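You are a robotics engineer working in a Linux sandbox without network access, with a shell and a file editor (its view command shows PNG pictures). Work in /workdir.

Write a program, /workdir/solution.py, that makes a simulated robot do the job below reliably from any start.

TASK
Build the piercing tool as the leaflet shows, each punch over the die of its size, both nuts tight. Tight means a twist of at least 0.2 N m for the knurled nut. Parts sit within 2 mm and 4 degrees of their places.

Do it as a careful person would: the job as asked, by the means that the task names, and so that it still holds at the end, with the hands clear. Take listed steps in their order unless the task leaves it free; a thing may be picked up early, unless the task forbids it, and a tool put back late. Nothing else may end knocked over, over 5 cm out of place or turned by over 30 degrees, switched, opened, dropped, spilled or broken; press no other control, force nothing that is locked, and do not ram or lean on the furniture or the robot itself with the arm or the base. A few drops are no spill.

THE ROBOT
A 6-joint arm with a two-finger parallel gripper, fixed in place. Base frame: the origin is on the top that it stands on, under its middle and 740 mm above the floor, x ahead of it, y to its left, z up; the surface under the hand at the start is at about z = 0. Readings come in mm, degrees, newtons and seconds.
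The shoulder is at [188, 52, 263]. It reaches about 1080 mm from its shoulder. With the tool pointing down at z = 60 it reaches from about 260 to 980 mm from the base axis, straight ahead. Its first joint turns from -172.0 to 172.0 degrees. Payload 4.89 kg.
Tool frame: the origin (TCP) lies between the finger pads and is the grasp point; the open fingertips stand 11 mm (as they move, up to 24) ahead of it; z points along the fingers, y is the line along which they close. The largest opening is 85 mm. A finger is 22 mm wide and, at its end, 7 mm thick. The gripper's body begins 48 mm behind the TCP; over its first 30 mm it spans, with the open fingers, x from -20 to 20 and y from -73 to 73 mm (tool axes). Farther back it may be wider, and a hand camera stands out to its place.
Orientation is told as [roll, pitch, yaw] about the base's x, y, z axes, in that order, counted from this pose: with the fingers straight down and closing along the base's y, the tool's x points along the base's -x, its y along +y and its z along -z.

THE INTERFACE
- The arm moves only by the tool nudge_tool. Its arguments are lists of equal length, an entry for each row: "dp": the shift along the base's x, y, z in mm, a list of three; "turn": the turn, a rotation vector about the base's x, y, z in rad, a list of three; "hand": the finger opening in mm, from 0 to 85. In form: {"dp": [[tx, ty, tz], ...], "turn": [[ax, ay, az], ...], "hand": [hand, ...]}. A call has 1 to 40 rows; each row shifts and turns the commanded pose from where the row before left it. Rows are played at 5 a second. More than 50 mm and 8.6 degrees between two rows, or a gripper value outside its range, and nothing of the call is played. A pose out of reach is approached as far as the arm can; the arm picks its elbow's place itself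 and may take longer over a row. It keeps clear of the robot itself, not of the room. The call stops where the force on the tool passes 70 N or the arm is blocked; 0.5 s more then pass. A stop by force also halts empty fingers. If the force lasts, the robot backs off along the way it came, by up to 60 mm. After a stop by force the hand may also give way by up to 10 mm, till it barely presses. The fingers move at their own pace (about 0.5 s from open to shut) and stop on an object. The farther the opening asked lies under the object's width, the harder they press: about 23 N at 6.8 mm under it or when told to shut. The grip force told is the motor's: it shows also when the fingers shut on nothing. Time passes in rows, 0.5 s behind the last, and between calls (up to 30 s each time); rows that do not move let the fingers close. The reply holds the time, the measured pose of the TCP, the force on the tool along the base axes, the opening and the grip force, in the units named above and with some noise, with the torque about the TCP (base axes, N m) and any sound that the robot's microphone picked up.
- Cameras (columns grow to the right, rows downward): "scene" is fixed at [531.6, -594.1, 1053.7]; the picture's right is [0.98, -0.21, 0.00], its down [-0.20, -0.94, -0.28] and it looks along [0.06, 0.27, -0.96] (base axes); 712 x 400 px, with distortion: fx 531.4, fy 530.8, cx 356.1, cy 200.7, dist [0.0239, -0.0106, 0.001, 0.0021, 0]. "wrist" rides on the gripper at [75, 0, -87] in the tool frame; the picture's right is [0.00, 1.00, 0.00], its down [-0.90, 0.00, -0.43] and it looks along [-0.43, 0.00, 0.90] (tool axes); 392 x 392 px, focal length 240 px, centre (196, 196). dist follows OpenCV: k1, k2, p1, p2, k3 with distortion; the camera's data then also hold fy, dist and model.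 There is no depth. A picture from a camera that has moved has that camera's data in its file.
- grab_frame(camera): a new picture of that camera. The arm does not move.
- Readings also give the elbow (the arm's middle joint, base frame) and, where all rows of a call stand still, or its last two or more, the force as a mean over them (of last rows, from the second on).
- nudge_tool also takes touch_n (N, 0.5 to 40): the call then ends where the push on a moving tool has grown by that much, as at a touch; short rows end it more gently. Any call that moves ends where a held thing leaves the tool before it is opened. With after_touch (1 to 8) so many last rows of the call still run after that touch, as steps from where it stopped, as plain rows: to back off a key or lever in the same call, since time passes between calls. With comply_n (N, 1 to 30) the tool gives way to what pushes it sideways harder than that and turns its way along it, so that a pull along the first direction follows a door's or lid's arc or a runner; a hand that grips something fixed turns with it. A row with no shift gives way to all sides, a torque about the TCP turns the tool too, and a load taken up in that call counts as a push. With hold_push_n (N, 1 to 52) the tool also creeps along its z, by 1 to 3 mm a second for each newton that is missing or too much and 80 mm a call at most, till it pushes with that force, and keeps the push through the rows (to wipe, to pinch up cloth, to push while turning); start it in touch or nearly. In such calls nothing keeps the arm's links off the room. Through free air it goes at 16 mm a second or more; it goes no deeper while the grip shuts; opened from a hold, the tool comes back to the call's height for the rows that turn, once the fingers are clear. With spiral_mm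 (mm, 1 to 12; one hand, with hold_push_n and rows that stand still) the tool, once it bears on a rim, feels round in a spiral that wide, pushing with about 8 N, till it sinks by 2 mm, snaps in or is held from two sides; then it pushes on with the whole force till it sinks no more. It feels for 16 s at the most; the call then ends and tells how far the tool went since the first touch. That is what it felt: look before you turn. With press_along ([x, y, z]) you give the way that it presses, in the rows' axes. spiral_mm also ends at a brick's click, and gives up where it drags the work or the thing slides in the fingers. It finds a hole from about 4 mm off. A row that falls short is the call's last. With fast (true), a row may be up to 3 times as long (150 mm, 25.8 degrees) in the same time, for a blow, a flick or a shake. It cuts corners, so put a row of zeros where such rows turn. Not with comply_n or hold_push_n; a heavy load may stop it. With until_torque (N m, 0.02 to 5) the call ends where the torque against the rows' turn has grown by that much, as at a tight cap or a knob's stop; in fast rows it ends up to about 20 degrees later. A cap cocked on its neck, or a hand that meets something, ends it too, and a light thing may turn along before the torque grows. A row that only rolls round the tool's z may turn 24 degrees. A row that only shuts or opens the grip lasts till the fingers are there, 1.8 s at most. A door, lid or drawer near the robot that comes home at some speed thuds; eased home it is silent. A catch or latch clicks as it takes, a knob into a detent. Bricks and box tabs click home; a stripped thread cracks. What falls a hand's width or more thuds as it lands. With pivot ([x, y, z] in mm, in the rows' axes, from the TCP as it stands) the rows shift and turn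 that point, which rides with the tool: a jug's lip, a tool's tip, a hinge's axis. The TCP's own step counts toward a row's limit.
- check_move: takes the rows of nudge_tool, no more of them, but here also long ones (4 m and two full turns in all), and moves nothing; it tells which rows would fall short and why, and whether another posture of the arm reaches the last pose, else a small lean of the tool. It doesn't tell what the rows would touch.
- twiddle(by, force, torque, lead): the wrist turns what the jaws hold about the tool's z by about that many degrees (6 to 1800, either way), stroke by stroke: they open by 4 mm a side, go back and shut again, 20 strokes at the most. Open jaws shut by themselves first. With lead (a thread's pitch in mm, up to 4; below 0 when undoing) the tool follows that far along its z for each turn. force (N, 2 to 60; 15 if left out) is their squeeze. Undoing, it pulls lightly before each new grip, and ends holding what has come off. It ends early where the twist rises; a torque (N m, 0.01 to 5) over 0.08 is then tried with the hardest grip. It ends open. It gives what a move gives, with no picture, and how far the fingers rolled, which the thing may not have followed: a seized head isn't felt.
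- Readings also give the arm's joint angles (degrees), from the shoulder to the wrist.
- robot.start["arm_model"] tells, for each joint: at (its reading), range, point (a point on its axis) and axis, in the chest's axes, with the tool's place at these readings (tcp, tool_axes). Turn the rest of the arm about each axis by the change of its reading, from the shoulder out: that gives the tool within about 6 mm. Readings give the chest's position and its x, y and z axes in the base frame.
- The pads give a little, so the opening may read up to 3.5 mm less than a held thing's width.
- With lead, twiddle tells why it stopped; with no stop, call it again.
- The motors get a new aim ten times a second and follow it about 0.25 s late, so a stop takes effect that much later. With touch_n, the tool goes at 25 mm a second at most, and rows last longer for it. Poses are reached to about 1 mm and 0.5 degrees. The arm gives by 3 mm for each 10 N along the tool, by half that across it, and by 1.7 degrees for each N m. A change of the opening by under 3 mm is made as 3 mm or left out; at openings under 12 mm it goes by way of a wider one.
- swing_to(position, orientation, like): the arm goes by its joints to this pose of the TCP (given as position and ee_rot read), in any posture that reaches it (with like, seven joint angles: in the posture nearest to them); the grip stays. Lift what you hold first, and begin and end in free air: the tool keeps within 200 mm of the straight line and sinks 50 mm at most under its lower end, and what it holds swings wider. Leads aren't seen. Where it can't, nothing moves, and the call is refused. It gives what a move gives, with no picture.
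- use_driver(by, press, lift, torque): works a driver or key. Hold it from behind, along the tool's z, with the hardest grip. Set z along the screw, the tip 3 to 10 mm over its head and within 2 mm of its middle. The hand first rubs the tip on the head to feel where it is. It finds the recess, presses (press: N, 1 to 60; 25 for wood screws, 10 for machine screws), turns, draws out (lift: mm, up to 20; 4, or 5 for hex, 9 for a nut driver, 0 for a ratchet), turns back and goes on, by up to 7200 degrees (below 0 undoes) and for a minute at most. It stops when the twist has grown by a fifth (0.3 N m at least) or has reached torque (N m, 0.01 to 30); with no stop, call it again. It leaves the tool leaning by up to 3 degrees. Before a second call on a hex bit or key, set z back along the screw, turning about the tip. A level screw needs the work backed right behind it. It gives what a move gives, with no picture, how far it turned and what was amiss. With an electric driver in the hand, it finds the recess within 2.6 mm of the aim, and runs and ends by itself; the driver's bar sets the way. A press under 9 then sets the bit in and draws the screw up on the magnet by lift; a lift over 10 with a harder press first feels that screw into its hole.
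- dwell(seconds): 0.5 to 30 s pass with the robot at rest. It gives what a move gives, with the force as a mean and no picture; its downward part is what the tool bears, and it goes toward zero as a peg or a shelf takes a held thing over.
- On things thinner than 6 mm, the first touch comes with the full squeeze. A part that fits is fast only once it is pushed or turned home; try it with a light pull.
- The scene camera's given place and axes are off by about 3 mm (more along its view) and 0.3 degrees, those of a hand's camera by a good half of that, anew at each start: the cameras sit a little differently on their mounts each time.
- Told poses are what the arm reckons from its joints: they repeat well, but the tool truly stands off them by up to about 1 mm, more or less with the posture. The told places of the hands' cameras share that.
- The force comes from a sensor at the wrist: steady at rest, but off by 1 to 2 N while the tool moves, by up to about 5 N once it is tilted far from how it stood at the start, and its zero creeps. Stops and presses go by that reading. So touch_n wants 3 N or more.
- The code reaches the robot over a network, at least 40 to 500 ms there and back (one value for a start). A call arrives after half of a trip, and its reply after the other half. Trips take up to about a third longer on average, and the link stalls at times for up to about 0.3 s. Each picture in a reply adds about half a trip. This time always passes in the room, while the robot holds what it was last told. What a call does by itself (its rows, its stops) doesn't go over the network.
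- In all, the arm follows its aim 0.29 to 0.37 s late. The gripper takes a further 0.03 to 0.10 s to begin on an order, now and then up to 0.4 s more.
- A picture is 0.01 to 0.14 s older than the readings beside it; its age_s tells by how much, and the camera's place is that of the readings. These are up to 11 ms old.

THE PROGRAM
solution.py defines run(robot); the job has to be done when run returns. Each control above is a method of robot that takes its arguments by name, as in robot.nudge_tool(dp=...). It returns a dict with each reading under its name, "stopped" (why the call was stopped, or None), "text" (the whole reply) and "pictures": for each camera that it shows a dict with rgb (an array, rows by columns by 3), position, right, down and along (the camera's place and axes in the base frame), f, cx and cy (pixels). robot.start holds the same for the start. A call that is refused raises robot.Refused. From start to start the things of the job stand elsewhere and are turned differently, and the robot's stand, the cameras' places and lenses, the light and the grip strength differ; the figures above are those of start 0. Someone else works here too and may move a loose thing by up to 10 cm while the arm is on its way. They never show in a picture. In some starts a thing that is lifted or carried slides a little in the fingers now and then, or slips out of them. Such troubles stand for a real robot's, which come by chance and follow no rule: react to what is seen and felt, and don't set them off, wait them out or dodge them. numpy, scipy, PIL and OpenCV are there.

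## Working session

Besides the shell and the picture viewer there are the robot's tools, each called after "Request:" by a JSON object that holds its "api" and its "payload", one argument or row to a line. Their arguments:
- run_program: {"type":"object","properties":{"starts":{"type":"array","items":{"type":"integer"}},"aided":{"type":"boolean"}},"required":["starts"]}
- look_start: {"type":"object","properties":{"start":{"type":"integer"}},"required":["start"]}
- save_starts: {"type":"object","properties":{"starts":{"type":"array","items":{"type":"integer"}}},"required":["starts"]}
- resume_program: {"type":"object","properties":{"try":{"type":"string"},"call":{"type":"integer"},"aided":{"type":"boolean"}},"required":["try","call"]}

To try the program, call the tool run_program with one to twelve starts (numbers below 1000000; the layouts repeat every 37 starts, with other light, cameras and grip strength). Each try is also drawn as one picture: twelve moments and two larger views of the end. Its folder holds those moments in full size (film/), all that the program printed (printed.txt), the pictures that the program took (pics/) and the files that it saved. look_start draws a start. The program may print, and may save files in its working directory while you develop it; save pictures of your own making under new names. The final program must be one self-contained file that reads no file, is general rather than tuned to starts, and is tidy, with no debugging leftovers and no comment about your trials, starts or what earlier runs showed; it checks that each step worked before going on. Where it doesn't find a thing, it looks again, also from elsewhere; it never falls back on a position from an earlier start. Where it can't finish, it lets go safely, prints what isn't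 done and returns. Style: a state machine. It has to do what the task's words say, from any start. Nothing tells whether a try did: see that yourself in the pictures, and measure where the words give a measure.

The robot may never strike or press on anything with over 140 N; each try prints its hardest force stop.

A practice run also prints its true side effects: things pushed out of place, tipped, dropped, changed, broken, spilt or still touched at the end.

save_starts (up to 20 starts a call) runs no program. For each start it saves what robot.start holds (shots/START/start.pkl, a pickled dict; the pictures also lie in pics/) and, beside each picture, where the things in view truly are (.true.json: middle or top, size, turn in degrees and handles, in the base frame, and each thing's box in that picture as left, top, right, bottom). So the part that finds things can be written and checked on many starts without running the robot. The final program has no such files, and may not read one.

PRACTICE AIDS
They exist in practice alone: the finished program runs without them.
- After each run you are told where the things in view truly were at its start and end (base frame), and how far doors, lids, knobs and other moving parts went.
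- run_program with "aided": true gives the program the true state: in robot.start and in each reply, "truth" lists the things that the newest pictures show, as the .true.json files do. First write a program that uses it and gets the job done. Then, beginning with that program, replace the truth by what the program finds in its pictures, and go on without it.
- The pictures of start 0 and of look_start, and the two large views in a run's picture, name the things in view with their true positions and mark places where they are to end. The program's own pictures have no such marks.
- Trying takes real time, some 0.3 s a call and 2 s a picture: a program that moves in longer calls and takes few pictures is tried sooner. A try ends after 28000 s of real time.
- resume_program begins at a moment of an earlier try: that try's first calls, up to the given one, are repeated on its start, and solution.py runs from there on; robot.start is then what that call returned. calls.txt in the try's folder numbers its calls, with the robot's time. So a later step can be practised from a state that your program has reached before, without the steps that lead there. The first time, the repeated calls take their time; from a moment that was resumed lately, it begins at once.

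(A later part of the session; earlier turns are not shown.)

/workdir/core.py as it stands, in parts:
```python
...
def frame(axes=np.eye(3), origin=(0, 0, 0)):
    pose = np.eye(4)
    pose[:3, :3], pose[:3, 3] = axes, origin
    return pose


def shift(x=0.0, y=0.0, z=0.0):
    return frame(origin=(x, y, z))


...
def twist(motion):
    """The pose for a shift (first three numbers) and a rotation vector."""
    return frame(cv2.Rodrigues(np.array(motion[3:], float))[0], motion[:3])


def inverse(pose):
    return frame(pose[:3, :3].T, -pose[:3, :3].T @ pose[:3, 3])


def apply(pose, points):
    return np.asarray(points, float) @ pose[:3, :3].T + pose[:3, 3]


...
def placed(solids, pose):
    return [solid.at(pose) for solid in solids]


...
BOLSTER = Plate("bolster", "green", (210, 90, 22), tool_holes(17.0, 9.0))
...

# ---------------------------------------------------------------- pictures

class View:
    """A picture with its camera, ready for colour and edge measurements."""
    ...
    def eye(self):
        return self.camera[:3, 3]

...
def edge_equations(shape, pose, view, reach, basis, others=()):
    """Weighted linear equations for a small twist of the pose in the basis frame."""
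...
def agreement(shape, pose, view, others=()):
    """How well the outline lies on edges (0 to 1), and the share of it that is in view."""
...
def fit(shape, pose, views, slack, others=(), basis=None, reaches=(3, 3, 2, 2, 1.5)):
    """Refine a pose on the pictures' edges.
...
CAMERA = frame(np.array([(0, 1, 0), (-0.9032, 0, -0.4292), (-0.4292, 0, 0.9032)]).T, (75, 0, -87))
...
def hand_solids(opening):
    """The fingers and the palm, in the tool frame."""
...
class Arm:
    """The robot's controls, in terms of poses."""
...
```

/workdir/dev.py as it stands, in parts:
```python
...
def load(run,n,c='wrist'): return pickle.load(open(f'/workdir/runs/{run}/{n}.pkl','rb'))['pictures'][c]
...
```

View /workdir/tmp/a.png

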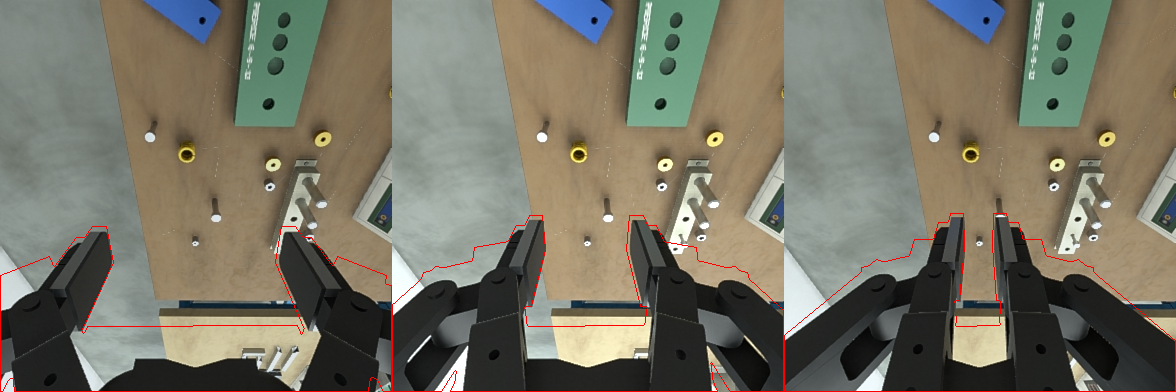

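```bash
cd /workdir; cat > t_cal.py <<'EOF'
from dev import *
from core import *
np.set_printoptions(precision=2,suppress=True,linewidth=200)
class R: pass
def get(n):
    d=pickle.load(open(f'runs/005_start0/{n}.pkl','rb')); r=R(); r.start=d['state']; a=Arm(r)
    return View(d['pictures']['wrist'],placed(hand_solids(a.opening),a.pose)),a.pose
names=[f'bol{i}' for i in range(9)]
for n in names+['die0','pp1','str0','back1','mp0','lp1','nut1','sp0','open85']:
    v,T=get(n); print(n,T[:3,3],v.told[:3,3]-apply(T,[75,0,-87.5]),np.degrees(Rotation.from_matrix(v.told[:3,:3]@(T@CAMERA)[:3,:3].T).as_rotvec()))
def calibrate(views,pose):
    mount=np.eye(4); total=np.zeros(12)
    stiff=np.diag(1/np.r_[20,20,1,np.radians([.1,.1,5]),2,2,2,np.radians([.3,.3,.3])]**2)
    for reach in (5,4,3,3,2,2,1.5,1.5):
        A=[];b=[]
        for v in views:
            v.camera=v.told@mount
            s,o=edge_equations(BOLSTER,pose,v,reach,pose); c,_=edge_equations(BOLSTER,pose,v,reach,v.camera)
            A.append(np.c_[s,-c]); b.append(o)
        A=np.vstack(A);b=np.concatenate(b)
        st=np.linalg.solve(A.T@A+stiff,A.T@b-stiff@total); total+=st
        pose=pose@twist(st[:6]); mount=mount@twist(st[6:])
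    for v in views: v.camera=v.told@mount
    print('rms',b.std(),'bolster',pose[:3,3],np.degrees(total[3:6]),'mount',total[6:9],np.degrees(total[9:]))
    return pose,mount
for mode in (0,1):
    V=[]
    for n in names:
        v,T=get(n)
        if mode: v.told=frame(v.told[:3,:3],apply(T,[75,0,-87.5]))
        V.append(v)
    pose,mount=calibrate(V,shift(550,-330,0))
    for v in V:
        p=fit(BOLSTER,pose,[v],(5,5,.01,.01,.01,3)); d=inverse(pose)@p
        p6=fit(BOLSTER,pose,[v],(5,5,5,3,3,3)); d6=inverse(pose)@p6
        print(d[:3,3],np.degrees(d[1,0]).round(2),agreement(BOLSTER,p,v),'|',apply(d6,[0,0,22])-[0,0,22],np.degrees(Rotation.from_matrix(d6[:3,:3]).as_rotvec()))
    pickle.dump(mount,open(f'tmp/mount{mode}.pkl','wb'))
EOF
python3 t_cal.py
```

```text
bol0 [ 543.8 -330.1  106.9] [-0.1   0.75  0.6 ] [0.02 0.   0.05]
bol1 [ 575.  -329.5   84.3] [-0.14  0.68  0.45] [-0.03 -0.02  0.06]
bol2 [ 549.4 -327.5   89. ] [-0.15  0.55  0.23] [0.06 0.04 0.08]
bol3 [ 549.8 -299.7   61.9] [0.   0.1  0.75] [0.09 0.01 0.03]
bol4 [ 549.8 -331.7   89.1] [0.02 0.65 0.73] [-0.05  0.07 -0.02]
bol5 [ 549.8 -359.9  101.9] [-0.24  0.71  0.4 ] [-0.07  0.05  0.01]
bol6 [ 556.7 -329.3  107.3] [-0.28  0.51  0.41] [0.04 0.14 0.05]
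bol7 [ 516.1 -296.7  125. ] [-0.27  0.65  0.39] [-0.03 -0.02  0.07]
bol8 [ 524.1 -356.5  169.7] [-0.07  0.76  0.33] [ 0.1  -0.02 -0.01]
die0 [ 276.5 -270.5   60.6] [0.02 0.55 0.49] [ 0.08  0.03 -0.01]
pp1 [ 277.  -271.1   81.3] [-0.38  0.45  0.32] [ 0.07  0.01 -0.03]
str0 [ 278.3 -447.7   63.8] [0.21 0.65 0.66] [0.05 0.07 0.04]
back1 [ 511.4 -499.8   64.3] [-0.2   0.62  0.5 ] [ 0.03 -0.02  0.07]
mp0 [ 677.5 -532.    87.4] [-0.28  0.8   0.59] [ 0.01 -0.03  0.01]
lp1 [ 803.7 -427.9   85.8] [0.07 0.4  0.28] [-0.03 -0.08  0.04]
nut1 [ 705.2 -344.1   65.4] [-0.1   0.63  0.28] [ 0.02 -0.07  0.04]
sp0 [ 891.4 -270.6   94.3] [0.03 0.61 0.35] [ 0.13  0.05 -0.  ]
open85 [ 605.8 -433.2  303.6] [0.14 0.82 0.65] [ 0.06 -0.02  0.01]
rms 0.2215108981695308 bolster [ 549.8  -330.08    0.82] [-0.07  0.05 -0.11] mount [0.18 0.35 1.8 ] [-0.08 -0.01  0.05]
[ 0.02  0.05 -0.  ] -0.03 (0.93047274064212, np.float64(1.0)) | [ 0.02  0.05 -0.12] [-0.01 -0.04 -0.03]
[0.24 0.02 0.  ] 0.0 (0.89184137816739, np.float64(0.9003021148036254)) | [0.34 0.05 0.01] [-0.2   0.18  0.  ]
[-0.07  0.03  0.  ] 0.08 (0.9031079542341289, np.float64(0.9274924471299094)) | [-0.01  0.02  0.03] [-0.01  0.07  0.1 ]
[ 0.31 -0.12  0.  ] -0.01 (0.9001685115756138, np.float64(0.8942598187311178)) | [ 0.28 -0.09  0.23] [-0.03 -0.03 -0.  ]
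[-0.05 -0.09  0.  ] 0.02 (0.8531234497810662, np.float64(0.9274924471299094)) | [-0.01 -0.04  0.16] [0.02 0.05 0.01]
[-0.18  0.02 -0.  ] 0.02 (0.9006341709874331, np.float64(0.9214501510574018)) | [ 0.01  0.03 -0.29] [-0.02  0.28  0.05]
[-0.08 -0.06  0.  ] 0.0 (0.8987064893896928, np.float64(1.0)) | [-0.06 -0.04  0.09] [-0.08  0.02 -0.  ]
[-0.14  0.2  -0.  ] -0.01 (0.887611836422782, np.float64(0.9758308157099698)) | [-0.07  0.01 -0.39] [-0.28 -0.01 -0.  ]
[-0.12  0.1  -0.  ] -0.02 (0.9464074643819791, np.float64(0.9879154078549849)) | [-0.12  0.14 -0.14] [ 0.09 -0.07 -0.04]
rms 0.20899443666372966 bolster [ 549.94 -330.62   -0.1 ] [-0.04  0.07 -0.17] mount [ 0.31 -0.19  2.21] [-0.17 -0.02  0.13]
[-0.06 -0.07 -0.  ] -0.03 (0.921593407022878, np.float64(1.0)) | [-0.07 -0.07 -0.28] [-0.02 -0.14 -0.03]
[ 0.04 -0.04  0.  ] -0.0 (0.8953529024290225, np.float64(0.9063444108761329)) | [0.1  0.   0.03] [-0.24  0.09  0.  ]
[-0.12  0.02  0.  ] 0.09 (0.8913067114419759, np.float64(0.9305135951661632)) | [-0.09 -0.06  0.23] [0.05 0.07 0.1 ]
[ 0.09  0.06 -0.  ] -0.02 (0.9161915303778035, np.float64(0.8942598187311178)) | [ 0.04  0.06 -0.01] [ 0.03 -0.06 -0.01]
[-0.12 -0.02 -0.  ] 0.02 (0.8525608645737534, np.float64(0.9274924471299094)) | [-0.1  -0.06 -0.14] [-0.1   0.02  0.01]
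[-0.01  0.1  -0.  ] 0.01 (0.9077708980600786, np.float64(0.9214501510574018)) | [ 0.18  0.12 -0.18] [-0.14  0.28  0.04]
[ 0.09 -0.1   0.  ] 0.0 (0.8951837916972103, np.float64(1.0)) | [ 0.13 -0.07  0.13] [-0.14  0.08 -0.  ]
[0.15 0.02 0.  ] -0.05 (0.8891837657741329, np.float64(0.9818731117824774)) | [ 0.18 -0.12 -0.29] [-0.34 -0.12  0.  ]
[-0.15  0.03  0.  ] -0.0 (0.9451004054897288, np.float64(0.9909365558912386)) | [-0.2   0.02  0.02] [ 0.13 -0.13 -0.04]
```

```bash
cd /workdir && cat build.sh && cat src/a_head.py
```

```text
#!/bin/bash
cd /workdir
cat src/[a-y]_*.py > core.py
cp core.py solution.py
for h in "$@"; do cat src/zz_$h.py >> solution.py; done
"""Build the piercing tool as its leaflet shows.

The program is a state machine (class Job).  It surveys the bench, calibrates
the hand camera on the bolster and then, for each part in the leaflet's order,
finds it, picks it up, seats it and checks it with a picture.

Lengths are in mm and forces in N.  Poses are 4 x 4 matrices in the base frame.
The frame of a part lies in the middle of its underside, with z up.
"""
from dataclasses import dataclass

import cv2
import numpy as np
from scipy.spatial.transform import Rotation

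UP = np.array([0.0, 0.0, 1.0])


# ---------------------------------------------------------------- geometry

def unit(v):
    v = np.asarray(v, float)
    return v / np.maximum(np.linalg.norm(v, axis=-1, keepdims=True), 1e-12)


def frame(axes=np.eye(3), origin=(0, 0, 0)):
    pose = np.eye(4)
    pose[:3, :3], pose[:3, 3] = axes, origin
    return pose


def shift(x=0.0, y=0.0, z=0.0):
    return frame(origin=(x, y, z))


def turn(axis, degrees):
    return frame(Rotation.from_euler(axis, degrees, degrees=True).as_matrix())


def twist(motion):
    """The pose for a shift (first three numbers) and a rotation vector."""
    return frame(cv2.Rodrigues(np.array(motion[3:], float))[0], motion[:3])


def inverse(pose):
    return frame(pose[:3, :3].T, -pose[:3, :3].T @ pose[:3, 3])


def apply(pose, points):
    return np.asarray(points, float) @ pose[:3, :3].T + pose[:3, 3]


def moved(pose, offset):
    return frame(pose[:3, :3], pose[:3, 3] + offset)


def angle(a, b):
    """Degrees between two directions."""
    return float(np.degrees(np.arccos(np.clip(unit(a) @ unit(b), -1, 1))))


def apart(a, b):
    return float(np.linalg.norm(a[:3, 3] - b[:3, 3]))


def swing(a, b):
    """The shortest rotation that takes direction a to direction b."""
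    return twist(np.r_[0, 0, 0, unit(np.cross(a, b)) * np.radians(angle(a, b))])


def ramp(value, low, high):
    return np.clip((value - low) / (high - low), 0, 1)


class Solid:
    """A box, or a cylinder along z, centred in its frame."""

    def __init__(self, pose, half, round_=False):
        self.pose, self.half, self.round = pose, np.array(half, float), round_

    @classmethod
    def box(cls, x, y, z):
        low, high = np.sort(np.array([x, y, z], float)).T
        return cls(frame(origin=(low + high) / 2), (high - low) / 2)

    @classmethod
    def rod(cls, radius, foot, top, x=0.0, y=0.0):
        return cls(shift(x, y, (foot + top) / 2), (radius, radius, (top - foot) / 2), True)

    def at(self, pose):
        return Solid(pose @ self.pose, self.half, self.round)

    def hull(self, grow=0.0):
        """Points whose convex hull is the solid."""
        a = np.radians(np.arange(0, 360, 30))
        rim = np.c_[np.cos(a), np.sin(a)] if self.round else [(1, 1), (1, -1), (-1, 1), (-1, -1)]
        points = np.array([(x, y, z) for x, y in rim for z in (-1, 1)])
        return apply(self.pose, points * (self.half + grow))

    def distance(self, points):
        q = np.abs((points - self.pose[:3, 3]) @ self.pose[:3, :3])
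        if self.round:
            q = np.stack([np.hypot(q[..., 0], q[..., 1]), q[..., 2]], -1) - self.half[1:]
        else:
            q = q - self.half
        return np.linalg.norm(np.maximum(q, 0), axis=-1) + np.minimum(q.max(-1), 0)

    def hides(self, points, eye, grow=0.0):
        """Which of the points lie behind the solid, seen from the eye."""
        local, half = inverse(self.pose), self.half + grow
        start = apply(local, eye)
        ray = apply(local, points) - start
        ray[np.abs(ray) < 1e-9] = 1e-9
        a, b = (-half - start) / ray, (half - start) / ray
        enter = np.maximum(np.minimum(a, b).max(1), 0)
        leave = np.minimum(np.maximum(a, b).min(1), 1)
        hit = enter < leave
        if self.round:
            nearest = -(ray[:, :2] @ start[:2]) / (ray[:, :2] ** 2).sum(1)
            t = np.minimum(np.maximum(nearest, enter), leave)
            hit &= np.linalg.norm(start[:2] + t[:, None] * ray[:, :2], axis=1) < half[0]
        return hit


def placed(solids, pose):
    return [solid.at(pose) for solid in solids]


def circle(radius, z, x=0.0, spacing=1.5):
    """Points and tangents of a level circle."""
    a = np.linspace(0, 2 * np.pi, max(14, int(2 * np.pi * radius / spacing)), endpoint=False)
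    return (np.c_[x + radius * np.cos(a), radius * np.sin(a), np.full(len(a), z)],
            np.c_[-np.sin(a), np.cos(a), np.zeros(len(a))])


def line(a, b, spacing=3.0):
    """Points and tangents of a straight edge, short of its corners."""
    a, b = np.array(a, float), np.array(b, float)
    count = max(2, int(np.linalg.norm(b - a) / spacing))
    t = (np.arange(count) + 1) / (count + 1)
    return a + t[:, None] * (b - a), np.tile(unit(b - a), (count, 1))


def flanks(radius, foot, top, eye, x=0.0):
    """The two outlines of an upright cylinder, seen from the eye."""
    spread = np.arccos(min(radius / max(np.hypot(eye[0] - x, eye[1]), 1e-6), 1))
    sides = np.arctan2(eye[1], eye[0] - x) + np.array([spread, -spread])
    spots = np.c_[x + radius * np.cos(sides), radius * np.sin(sides)]
    spacing = 2.0 / max(np.hypot(eye[0] - x, eye[1]) / np.linalg.norm(eye), 0.05)
    return [line((*spot, foot), (*spot, top), spacing) for spot in spots]


# ---------------------------------------------------------------- the parts

class Turned:
    """A round part: a stack of (radius, foot, top) sections, perhaps bored."""

    def __init__(self, name, finish, sections, bore=0.0, chamfer=0.0):
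        self.name, self.finish, self.sections = name, finish, sections
        self.bore, self.chamfer = bore, chamfer
        self.radius, self.height = sections[-1][0], sections[-1][2]
        self.width = 2 * self.radius
        self.solids = [Solid.rod(*section) for section in sections]

    def edges(self, eye):
        curves = []
        for radius, foot, top in self.sections:
            curves += flanks(radius, foot, top - self.chamfer, eye)
            curves += [circle(radius, foot + self.chamfer), circle(radius, top - self.chamfer)]
        if self.chamfer:
            curves.append(circle(self.radius - self.chamfer, self.height))
        if self.bore:
            curves += [circle(self.bore, 0), circle(self.bore, self.height)]
        return curves

    @property
    def opaque(self):
        return [Solid.rod(r, foot + self.chamfer, top - self.chamfer)
                for r, foot, top in self.sections]


class Plate:
    """A flat part with (x, diameter) holes and studs along its middle line."""

    def __init__(self, name, finish, size, holes=(), studs=()):
        self.name, self.finish, self.holes, self.studs = name, finish, holes, studs
        self.length, self.width, self.height = size
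        x, y = self.length / 2, self.width / 2
        self.solids = [Solid.box((-x, x), (-y, y), (0, self.height))]
        self.solids += [Solid.rod(STUD_RADIUS, self.height, STUD_TOP, at) for at in studs]
        self.opaque = self.solids

    def edges(self, eye):
        x, y = self.length / 2 - BEVEL, self.width / 2 - BEVEL
        corners = [(-x, -y), (x, -y), (x, y), (-x, y)]
        curves = [line((*a, self.height), (*b, self.height))
                  for a, b in zip(corners, corners[1:] + corners[:1])]
        curves += [circle(d / 2, self.height, at, 2.0) for at, d in self.holes]
        for at in self.studs:
            curves += flanks(STUD_RADIUS, self.height, STUD_TOP, eye, at)
        return curves


BEVEL = 0.2
STUD_RADIUS, STUD_TOP = 3.0, 38.0
THREAD_PITCH = 1.0
PILLAR_X = (-72.0, 72.0)
STUD_X = (-46.0, 46.0)
STATION_X = (-23.5, -2.0, 24.0)
SIZES = {"small": 6.0, "medium": 9.0, "large": 12.0}


def tool_holes(pillar, over):
    """Two pillar holes and three stations, each so much wider than its punch."""
    return ([(x, pillar) for x in PILLAR_X]
            + [(x, size + over) for x, size in zip(STATION_X, SIZES.values())])


BOLSTER = Plate("bolster", "green", (210, 90, 22), tool_holes(17.0, 9.0))
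DIE_PLATE = Plate("die plate", "steel", (180, 46, 9), tool_holes(17.2, 9.4))
STRIPPER = Plate("stripper plate", "yellow", (180, 46, 10), tool_holes(17.2, 1.2))
PUNCH_PLATE = Plate("punch plate", "black", (180, 46, 10), tool_holes(17.2, 1.0), STUD_X)
BACKING = Plate("backing plate", "blue", (122, 40, 10), [(x, 7.4) for x in STUD_X])
HOLDER = Plate("holder", "cream", (210, 36, 26),
               [(-90, 18), (-45, 18), (0, 14), (45, 8), (90, 11)])
PILLAR = Turned("guide pillar", "steel", [(8, 0, 87)], chamfer=2.0)
SPRING = Turned("die spring", "yellow", [(13, 0, 29)], bore=8.7)
NUT = Turned("knurled nut", "yellow", [(7, 0, 6), (12.5, 6, 18)], bore=3.0)
BUSHES = [Turned(f"{name} die bush", "steel", [(size / 2 + 4, 0, 17)], bore=size / 2 + 0.2)
          for name, size in SIZES.items()]
PUNCHES = [Turned(f"{name} punch", "steel", [(size / 2, 0, 43), (size / 2 + 3, 43, 53)])
           for name, size in SIZES.items()]
PLATES = [BACKING, STRIPPER, PUNCH_PLATE, DIE_PLATE]
TURNED = [PILLAR, SPRING, NUT, *BUSHES, *PUNCHES]
```

```bash
cd /workdir && cat src/b_vision.py
```

```text
# ---------------------------------------------------------------- pictures

class View:
    """A picture with its camera, ready for colour and edge measurements."""

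    def __init__(self, picture, blockers=(), mount=np.eye(4)):
        axes = np.array([picture["right"], picture["down"], picture["along"]], float).T
        self.told = frame(Rotation.from_matrix(axes).as_matrix(), picture["position"])
        self.camera = self.told @ mount
        self.focal = np.array([picture["f"], picture.get("fy", picture["f"])], float)
        self.centre = np.array([picture["cx"], picture["cy"]], float) - 0.5
        self.dist = np.array(picture.get("dist", np.zeros(5)), float)
        self.blockers = list(blockers)
        self.rgb = np.asarray(picture["rgb"], np.float32)[..., :3]
        self.size = np.array(self.rgb.shape[1::-1])
        red, green, blue = cv2.split(cv2.GaussianBlur(self.rgb, (0, 0), 0.7))
        level = (red + green + blue) / 3
        channels = np.dstack([level, 0.8 * (red - blue), green - (red + blue) / 2])
        self.gx = cv2.Scharr(channels, cv2.CV_32F, 1, 0) / 32
        self.gy = cv2.Scharr(channels, cv2.CV_32F, 0, 1) / 32
        self.faint = 1.5 + 1.2 * float(np.median(np.linalg.norm(self.gx, axis=2)))
        red, green, blue = np.log(red + 8), np.log(green + 8), np.log(blue + 8)
        tone = np.dstack([(red + green + blue) / 3, red - blue, green - (red + blue) / 2])
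        wood = (np.abs(tone[..., 1] - 0.52) < 0.26) & (np.abs(tone[..., 2] - 0.03) < 0.07)
        self.tone = tone - (np.median(tone[wood], 0) if wood.any() else np.zeros(3, np.float32))

    @property
    def eye(self):
        return self.camera[:3, 3]

    def project(self, points):
        q = (np.asarray(points, float) - self.eye) @ self.camera[:3, :3]
        xy = q[..., :2] / np.maximum(q[..., 2:], 1.0)
        if self.dist.any():
            k1, k2, p1, p2, k3 = self.dist[:5]
            x, y = np.moveaxis(np.clip(xy, -1.3, 1.3), -1, 0)
            r2 = x * x + y * y
            gain = 1 + r2 * (k1 + r2 * (k2 + r2 * k3))
            xy = np.stack([x * gain + 2 * p1 * x * y + p2 * (r2 + 2 * x * x),
                           y * gain + p1 * (r2 + 2 * y * y) + 2 * p2 * x * y], -1)
        return xy * self.focal + self.centre

    def scale(self, point):
        """Pixels for each mm at that point."""
        return self.focal[0] / np.linalg.norm(point - self.eye)

    def along_sight(self, point, z):
        """The point at height z that shows in the same place as the given one."""
        return self.eye + (point - self.eye) * (z - self.eye[2]) / (point[2] - self.eye[2])

    def sees(self, points, others=()):
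        uv = self.project(points)
        seen = ((uv > 3) & (uv < self.size - 4)).all(1)
        for solid in (*self.blockers, *others):
            seen &= ~solid.hides(points, self.eye, 0.7)
        return seen

    def cover(self, solids, grow=0.0):
        """A mask of the pixels that the solids take up."""
        mask = np.zeros(self.rgb.shape[:2], np.uint8)
        for solid in solids:
            uv = np.clip(self.project(solid.hull(grow)), -3000, 3000)
            cv2.fillConvexPoly(mask, cv2.convexHull(np.round(uv).astype(np.int32)), 1)
        return mask > 0

    def colour(self, finish):
        """How much each pixel looks like that finish (0 to 1), judged against the bench."""
        light, warm, green = cv2.split(self.tone)
        grey = ramp(-warm, 0.14, 0.3) * ramp(warm, -0.8, -0.65) * ramp(-green, -0.11, -0.06)
        if finish == "steel":
            return grey * ramp(light, -0.7, -0.3)
        if finish == "black":
            return grey * ramp(-light, 0.05, 0.35)
        if finish == "cream":
            return grey * ramp(light, 0.1, 0.35) * ramp(warm, -0.46, -0.38)
        if finish == "yellow":
            return ramp(green, 0.05, 0.11) * ramp(warm, -0.35, -0.22)
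        if finish == "green":
            return ramp(green, 0.08, 0.14) * ramp(-warm, 0.3, 0.42)
        if finish == "blue":
            return ramp(-warm, 0.7, 0.9)
        return ramp(-np.abs(warm), -0.26, -0.16) * ramp(-np.abs(green), -0.08, -0.05)

    def sample(self, image, uv, smooth=cv2.INTER_LINEAR):
        uv = np.asarray(uv, np.float32)
        return cv2.remap(image, uv if uv.ndim == 3 else uv[None], None, smooth)


class Plan:
    """A level square of the room, onto which a view can be laid flat."""

    def __init__(self, view, centre, reach, z, step):
        offsets = np.arange(-reach, reach + step, step)
        x, y = np.meshgrid(centre[0] + offsets, centre[1] + offsets)
        self.points = np.dstack([x, y, np.full_like(x, z)])
        self.view, self.step, self.uv = view, step, view.project(self.points)

    def lay(self, image):
        return self.view.sample(image.astype(np.float32), self.uv)

    def strip(self, yaw, length, low, high):
        """A kernel that averages over a turned strip, from low to high across it."""
        n = int(np.hypot(length / 2, max(abs(low), abs(high))) / self.step) + 1
        y, x = np.mgrid[-n:n + 1, -n:n + 1] * self.step
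        c, s = np.cos(np.radians(yaw)), np.sin(np.radians(yaw))
        u, v = c * x + s * y, c * y - s * x
        inside = np.minimum(length / 2 - np.abs(u), np.minimum(v - low, high - v))
        kernel = ramp(inside, -self.step / 2, self.step / 2).astype(np.float32)
        return kernel / kernel.sum()

    def best(self, respond, yaws):
        """The strongest response over all places and turns: (strength, pose)."""
        found = (-np.inf, None)
        for yaw in yaws:
            _, value, _, (column, row) = cv2.minMaxLoc(respond(yaw))
            if value > found[0]:
                found = (value, shift(*self.points[row, column]) @ turn("z", yaw))
        return found


def average(image, kernel):
    return cv2.filter2D(image, -1, kernel, borderType=cv2.BORDER_CONSTANT)


def find_bar(view, finish, length, width, top, centre, reach, known=(), step=3.0):
    """The best place for a rectangle of that finish: (strength, pose of its top)."""
    plan = Plan(view, centre, reach, top, step)
    free = ~(view.cover(view.blockers, 2) | view.cover(known, 1))
    like = plan.lay(view.colour(finish) * free)
    rim = 3 * step

    def respond(yaw):
        inner = average(like, plan.strip(yaw, length, -width / 2, width / 2))
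        outer = average(like, plan.strip(yaw, length + 2 * rim, -width / 2 - rim, width / 2 + rim))
        share = length * width / ((length + 2 * rim) * (width + 2 * rim))
        return inner - (outer - share * inner) / (1 - share)

    _, pose = plan.best(respond, np.arange(0, 180, 9))
    yaw = np.degrees(np.arctan2(pose[1, 0], pose[0, 0]))
    return plan.best(respond, yaw + np.arange(-6, 7, 1.5))


def find_blobs(view, finish, centre, reach, known=()):
    """Points on the sight lines to small patches of that finish, strongest first."""
    plan = Plan(view, centre, reach, 20.0, 1.5)
    free = ~(view.cover(view.blockers, 3) | view.cover(known, 1.5))
    like = view.colour(finish)
    patch = cv2.GaussianBlur(plan.lay(like * free), (0, 0), 5.0 / plan.step)
    patch -= cv2.GaussianBlur(plan.lay(like * free), (0, 0), 16.0 / plan.step)
    bench = cv2.GaussianBlur(plan.lay(view.colour("wood")), (0, 0), 16.0 / plan.step)
    peaks = (patch == cv2.dilate(patch, np.ones((15, 15)))) & (patch > 0.1) & (bench > 0.25)
    return plan.points[peaks][np.argsort(-patch[peaks])]


def outline(shape, pose, view, others=()):
    """The edge points and tangents that the view shows, and their share of all."""
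    eye = apply(inverse(pose), view.eye)
    points, tangents = (np.vstack(part) for part in zip(*shape.edges(eye)))
    own = np.ones(len(points), bool)
    for solid in shape.opaque:
        own &= ~solid.hides(points, eye, -0.1)
    points, tangents = points[own], tangents[own]
    seen = view.sees(apply(pose, points), others)
    return points[seen], tangents[seen], seen.mean()


def normals(view, pose, points, tangents):
    uv = view.project(apply(pose, points))
    along = unit(view.project(apply(pose, points + 0.1 * tangents)) - uv)
    return uv, along[:, ::-1] * (1, -1)


def nearest_edges(view, uv, normal, reach):
    """Across each outline point: the offset of the picture's edge, and how sure it is."""
    steps = np.arange(-reach - 0.5, reach + 0.6, 0.25)
    xy = uv[:, None] + steps[:, None] * normal[:, None]
    gx, gy = (view.sample(g, xy, cv2.INTER_CUBIC) for g in (view.gx, view.gy))
    nx, ny = normal[:, 0, None, None], normal[:, 1, None, None]
    across = np.linalg.norm(gx * nx + gy * ny, axis=2)
    along = np.linalg.norm(gy * nx - gx * ny, axis=2)
    left, middle, right = across[:, :-2], across[:, 1:-1], across[:, 2:]
    sure = middle ** 2 / (middle ** 2 + 3 * along[:, 1:-1] ** 2 + view.faint ** 2)
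    sure *= (middle > left) & (middle >= right)
    merit = sure * middle ** 0.3 * np.exp(-0.5 * (steps[1:-1] / (0.7 * reach)) ** 2)
    pick = np.arange(len(uv)), merit.argmax(1)
    bend = np.minimum(left[pick] - 2 * middle[pick] + right[pick], -1e-6)
    fine = np.clip(0.5 * (left[pick] - right[pick]) / bend, -0.5, 0.5)
    return steps[1:-1][pick[1]] + 0.25 * fine, sure[pick]


def slide(shape, pose, view, reach, others=()):
    """Shift a pose over the bench to where its outline lies best on the picture's edges."""
    points, tangents, _ = outline(shape, pose, view, others)
    if len(points) < 8:
        return -1.0, pose
    thin = slice(None, None, len(points) // 200 + 1)
    uv, normal = normals(view, pose, points[thin], tangents[thin])
    top = apply(pose, (0, 0, shape.height))
    offsets = np.arange(-reach, reach + 0.01, max(0.8 / view.scale(top), reach / 14))
    shifts = np.array([(x, y, 0) for x in offsets for y in offsets])
    xy = uv[None] + (view.project(top + shifts) - view.project(top))[:, None]
    gx, gy = view.sample(view.gx, xy), view.sample(view.gy, xy)
    nx, ny = normal[:, :1].astype(np.float32), normal[:, 1:].astype(np.float32)
    across, along = ((gx * nx + gy * ny) ** 2).sum(2), ((gy * nx - gx * ny) ** 2).sum(2)
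    merit = ((across - along) / (across + along + (2 * view.faint) ** 2)).mean(1)
    return float(merit.max()), moved(pose, shifts[merit.argmax()])


def edge_equations(shape, pose, view, reach, basis, others=()):
    """Weighted linear equations for a small twist of the pose in the basis frame."""
    points, tangents, _ = outline(shape, pose, view, others)
    if len(points) < 4:
        return np.zeros((0, 6)), np.zeros(0)
    uv, normal = normals(view, pose, points, tangents)
    offset, sure = nearest_edges(view, uv, normal, reach)
    local = apply(inverse(basis) @ pose, points)
    motions = [np.tile(axis, (len(local), 1)) for axis in np.eye(3)]
    motions += [np.cross(axis, local) for axis in np.eye(3)]
    slopes = np.array([((view.project(apply(basis, local + 1e-4 * m)) - uv) * normal).sum(1) / 1e-4
                       for m in motions]).T
    weight = np.sqrt(sure / (1 + (offset / (0.35 * reach)) ** 2))
    return slopes * weight[:, None], offset * weight


def agreement(shape, pose, view, others=()):
    """How well the outline lies on edges (0 to 1), and the share of it that is in view."""
    points, tangents, share = outline(shape, pose, view, others)
    if len(points) < 8:
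        return 0.0, 0.0
    offset, sure = nearest_edges(view, *normals(view, pose, points, tangents), 1.5)
    return float((sure * np.exp(-0.5 * (offset / 0.7) ** 2)).mean()), share


def fit(shape, pose, views, slack, others=(), basis=None, reaches=(3, 3, 2, 2, 1.5)):
    """Refine a pose on the pictures' edges.

    The slack tells how far it is expected to be off, along (mm) and about
    (degrees) the axes of the basis frame, which is the part's own if not given.
    """
    basis = pose if basis is None else basis
    stiffness = np.diag(1 / np.r_[slack[:3], np.radians(slack[3:])] ** 2)
    total = np.zeros(6)
    for reach in reaches:
        rows = [edge_equations(shape, pose, view, reach, basis, others) for view in views]
        slopes, offsets = np.vstack([r[0] for r in rows]), np.concatenate([r[1] for r in rows])
        step = np.linalg.solve(slopes.T @ slopes + stiffness, slopes.T @ offsets - stiffness @ total)
        total += step
        pose, basis = basis @ twist(step) @ inverse(basis) @ pose, basis @ twist(step)
    return pose
```

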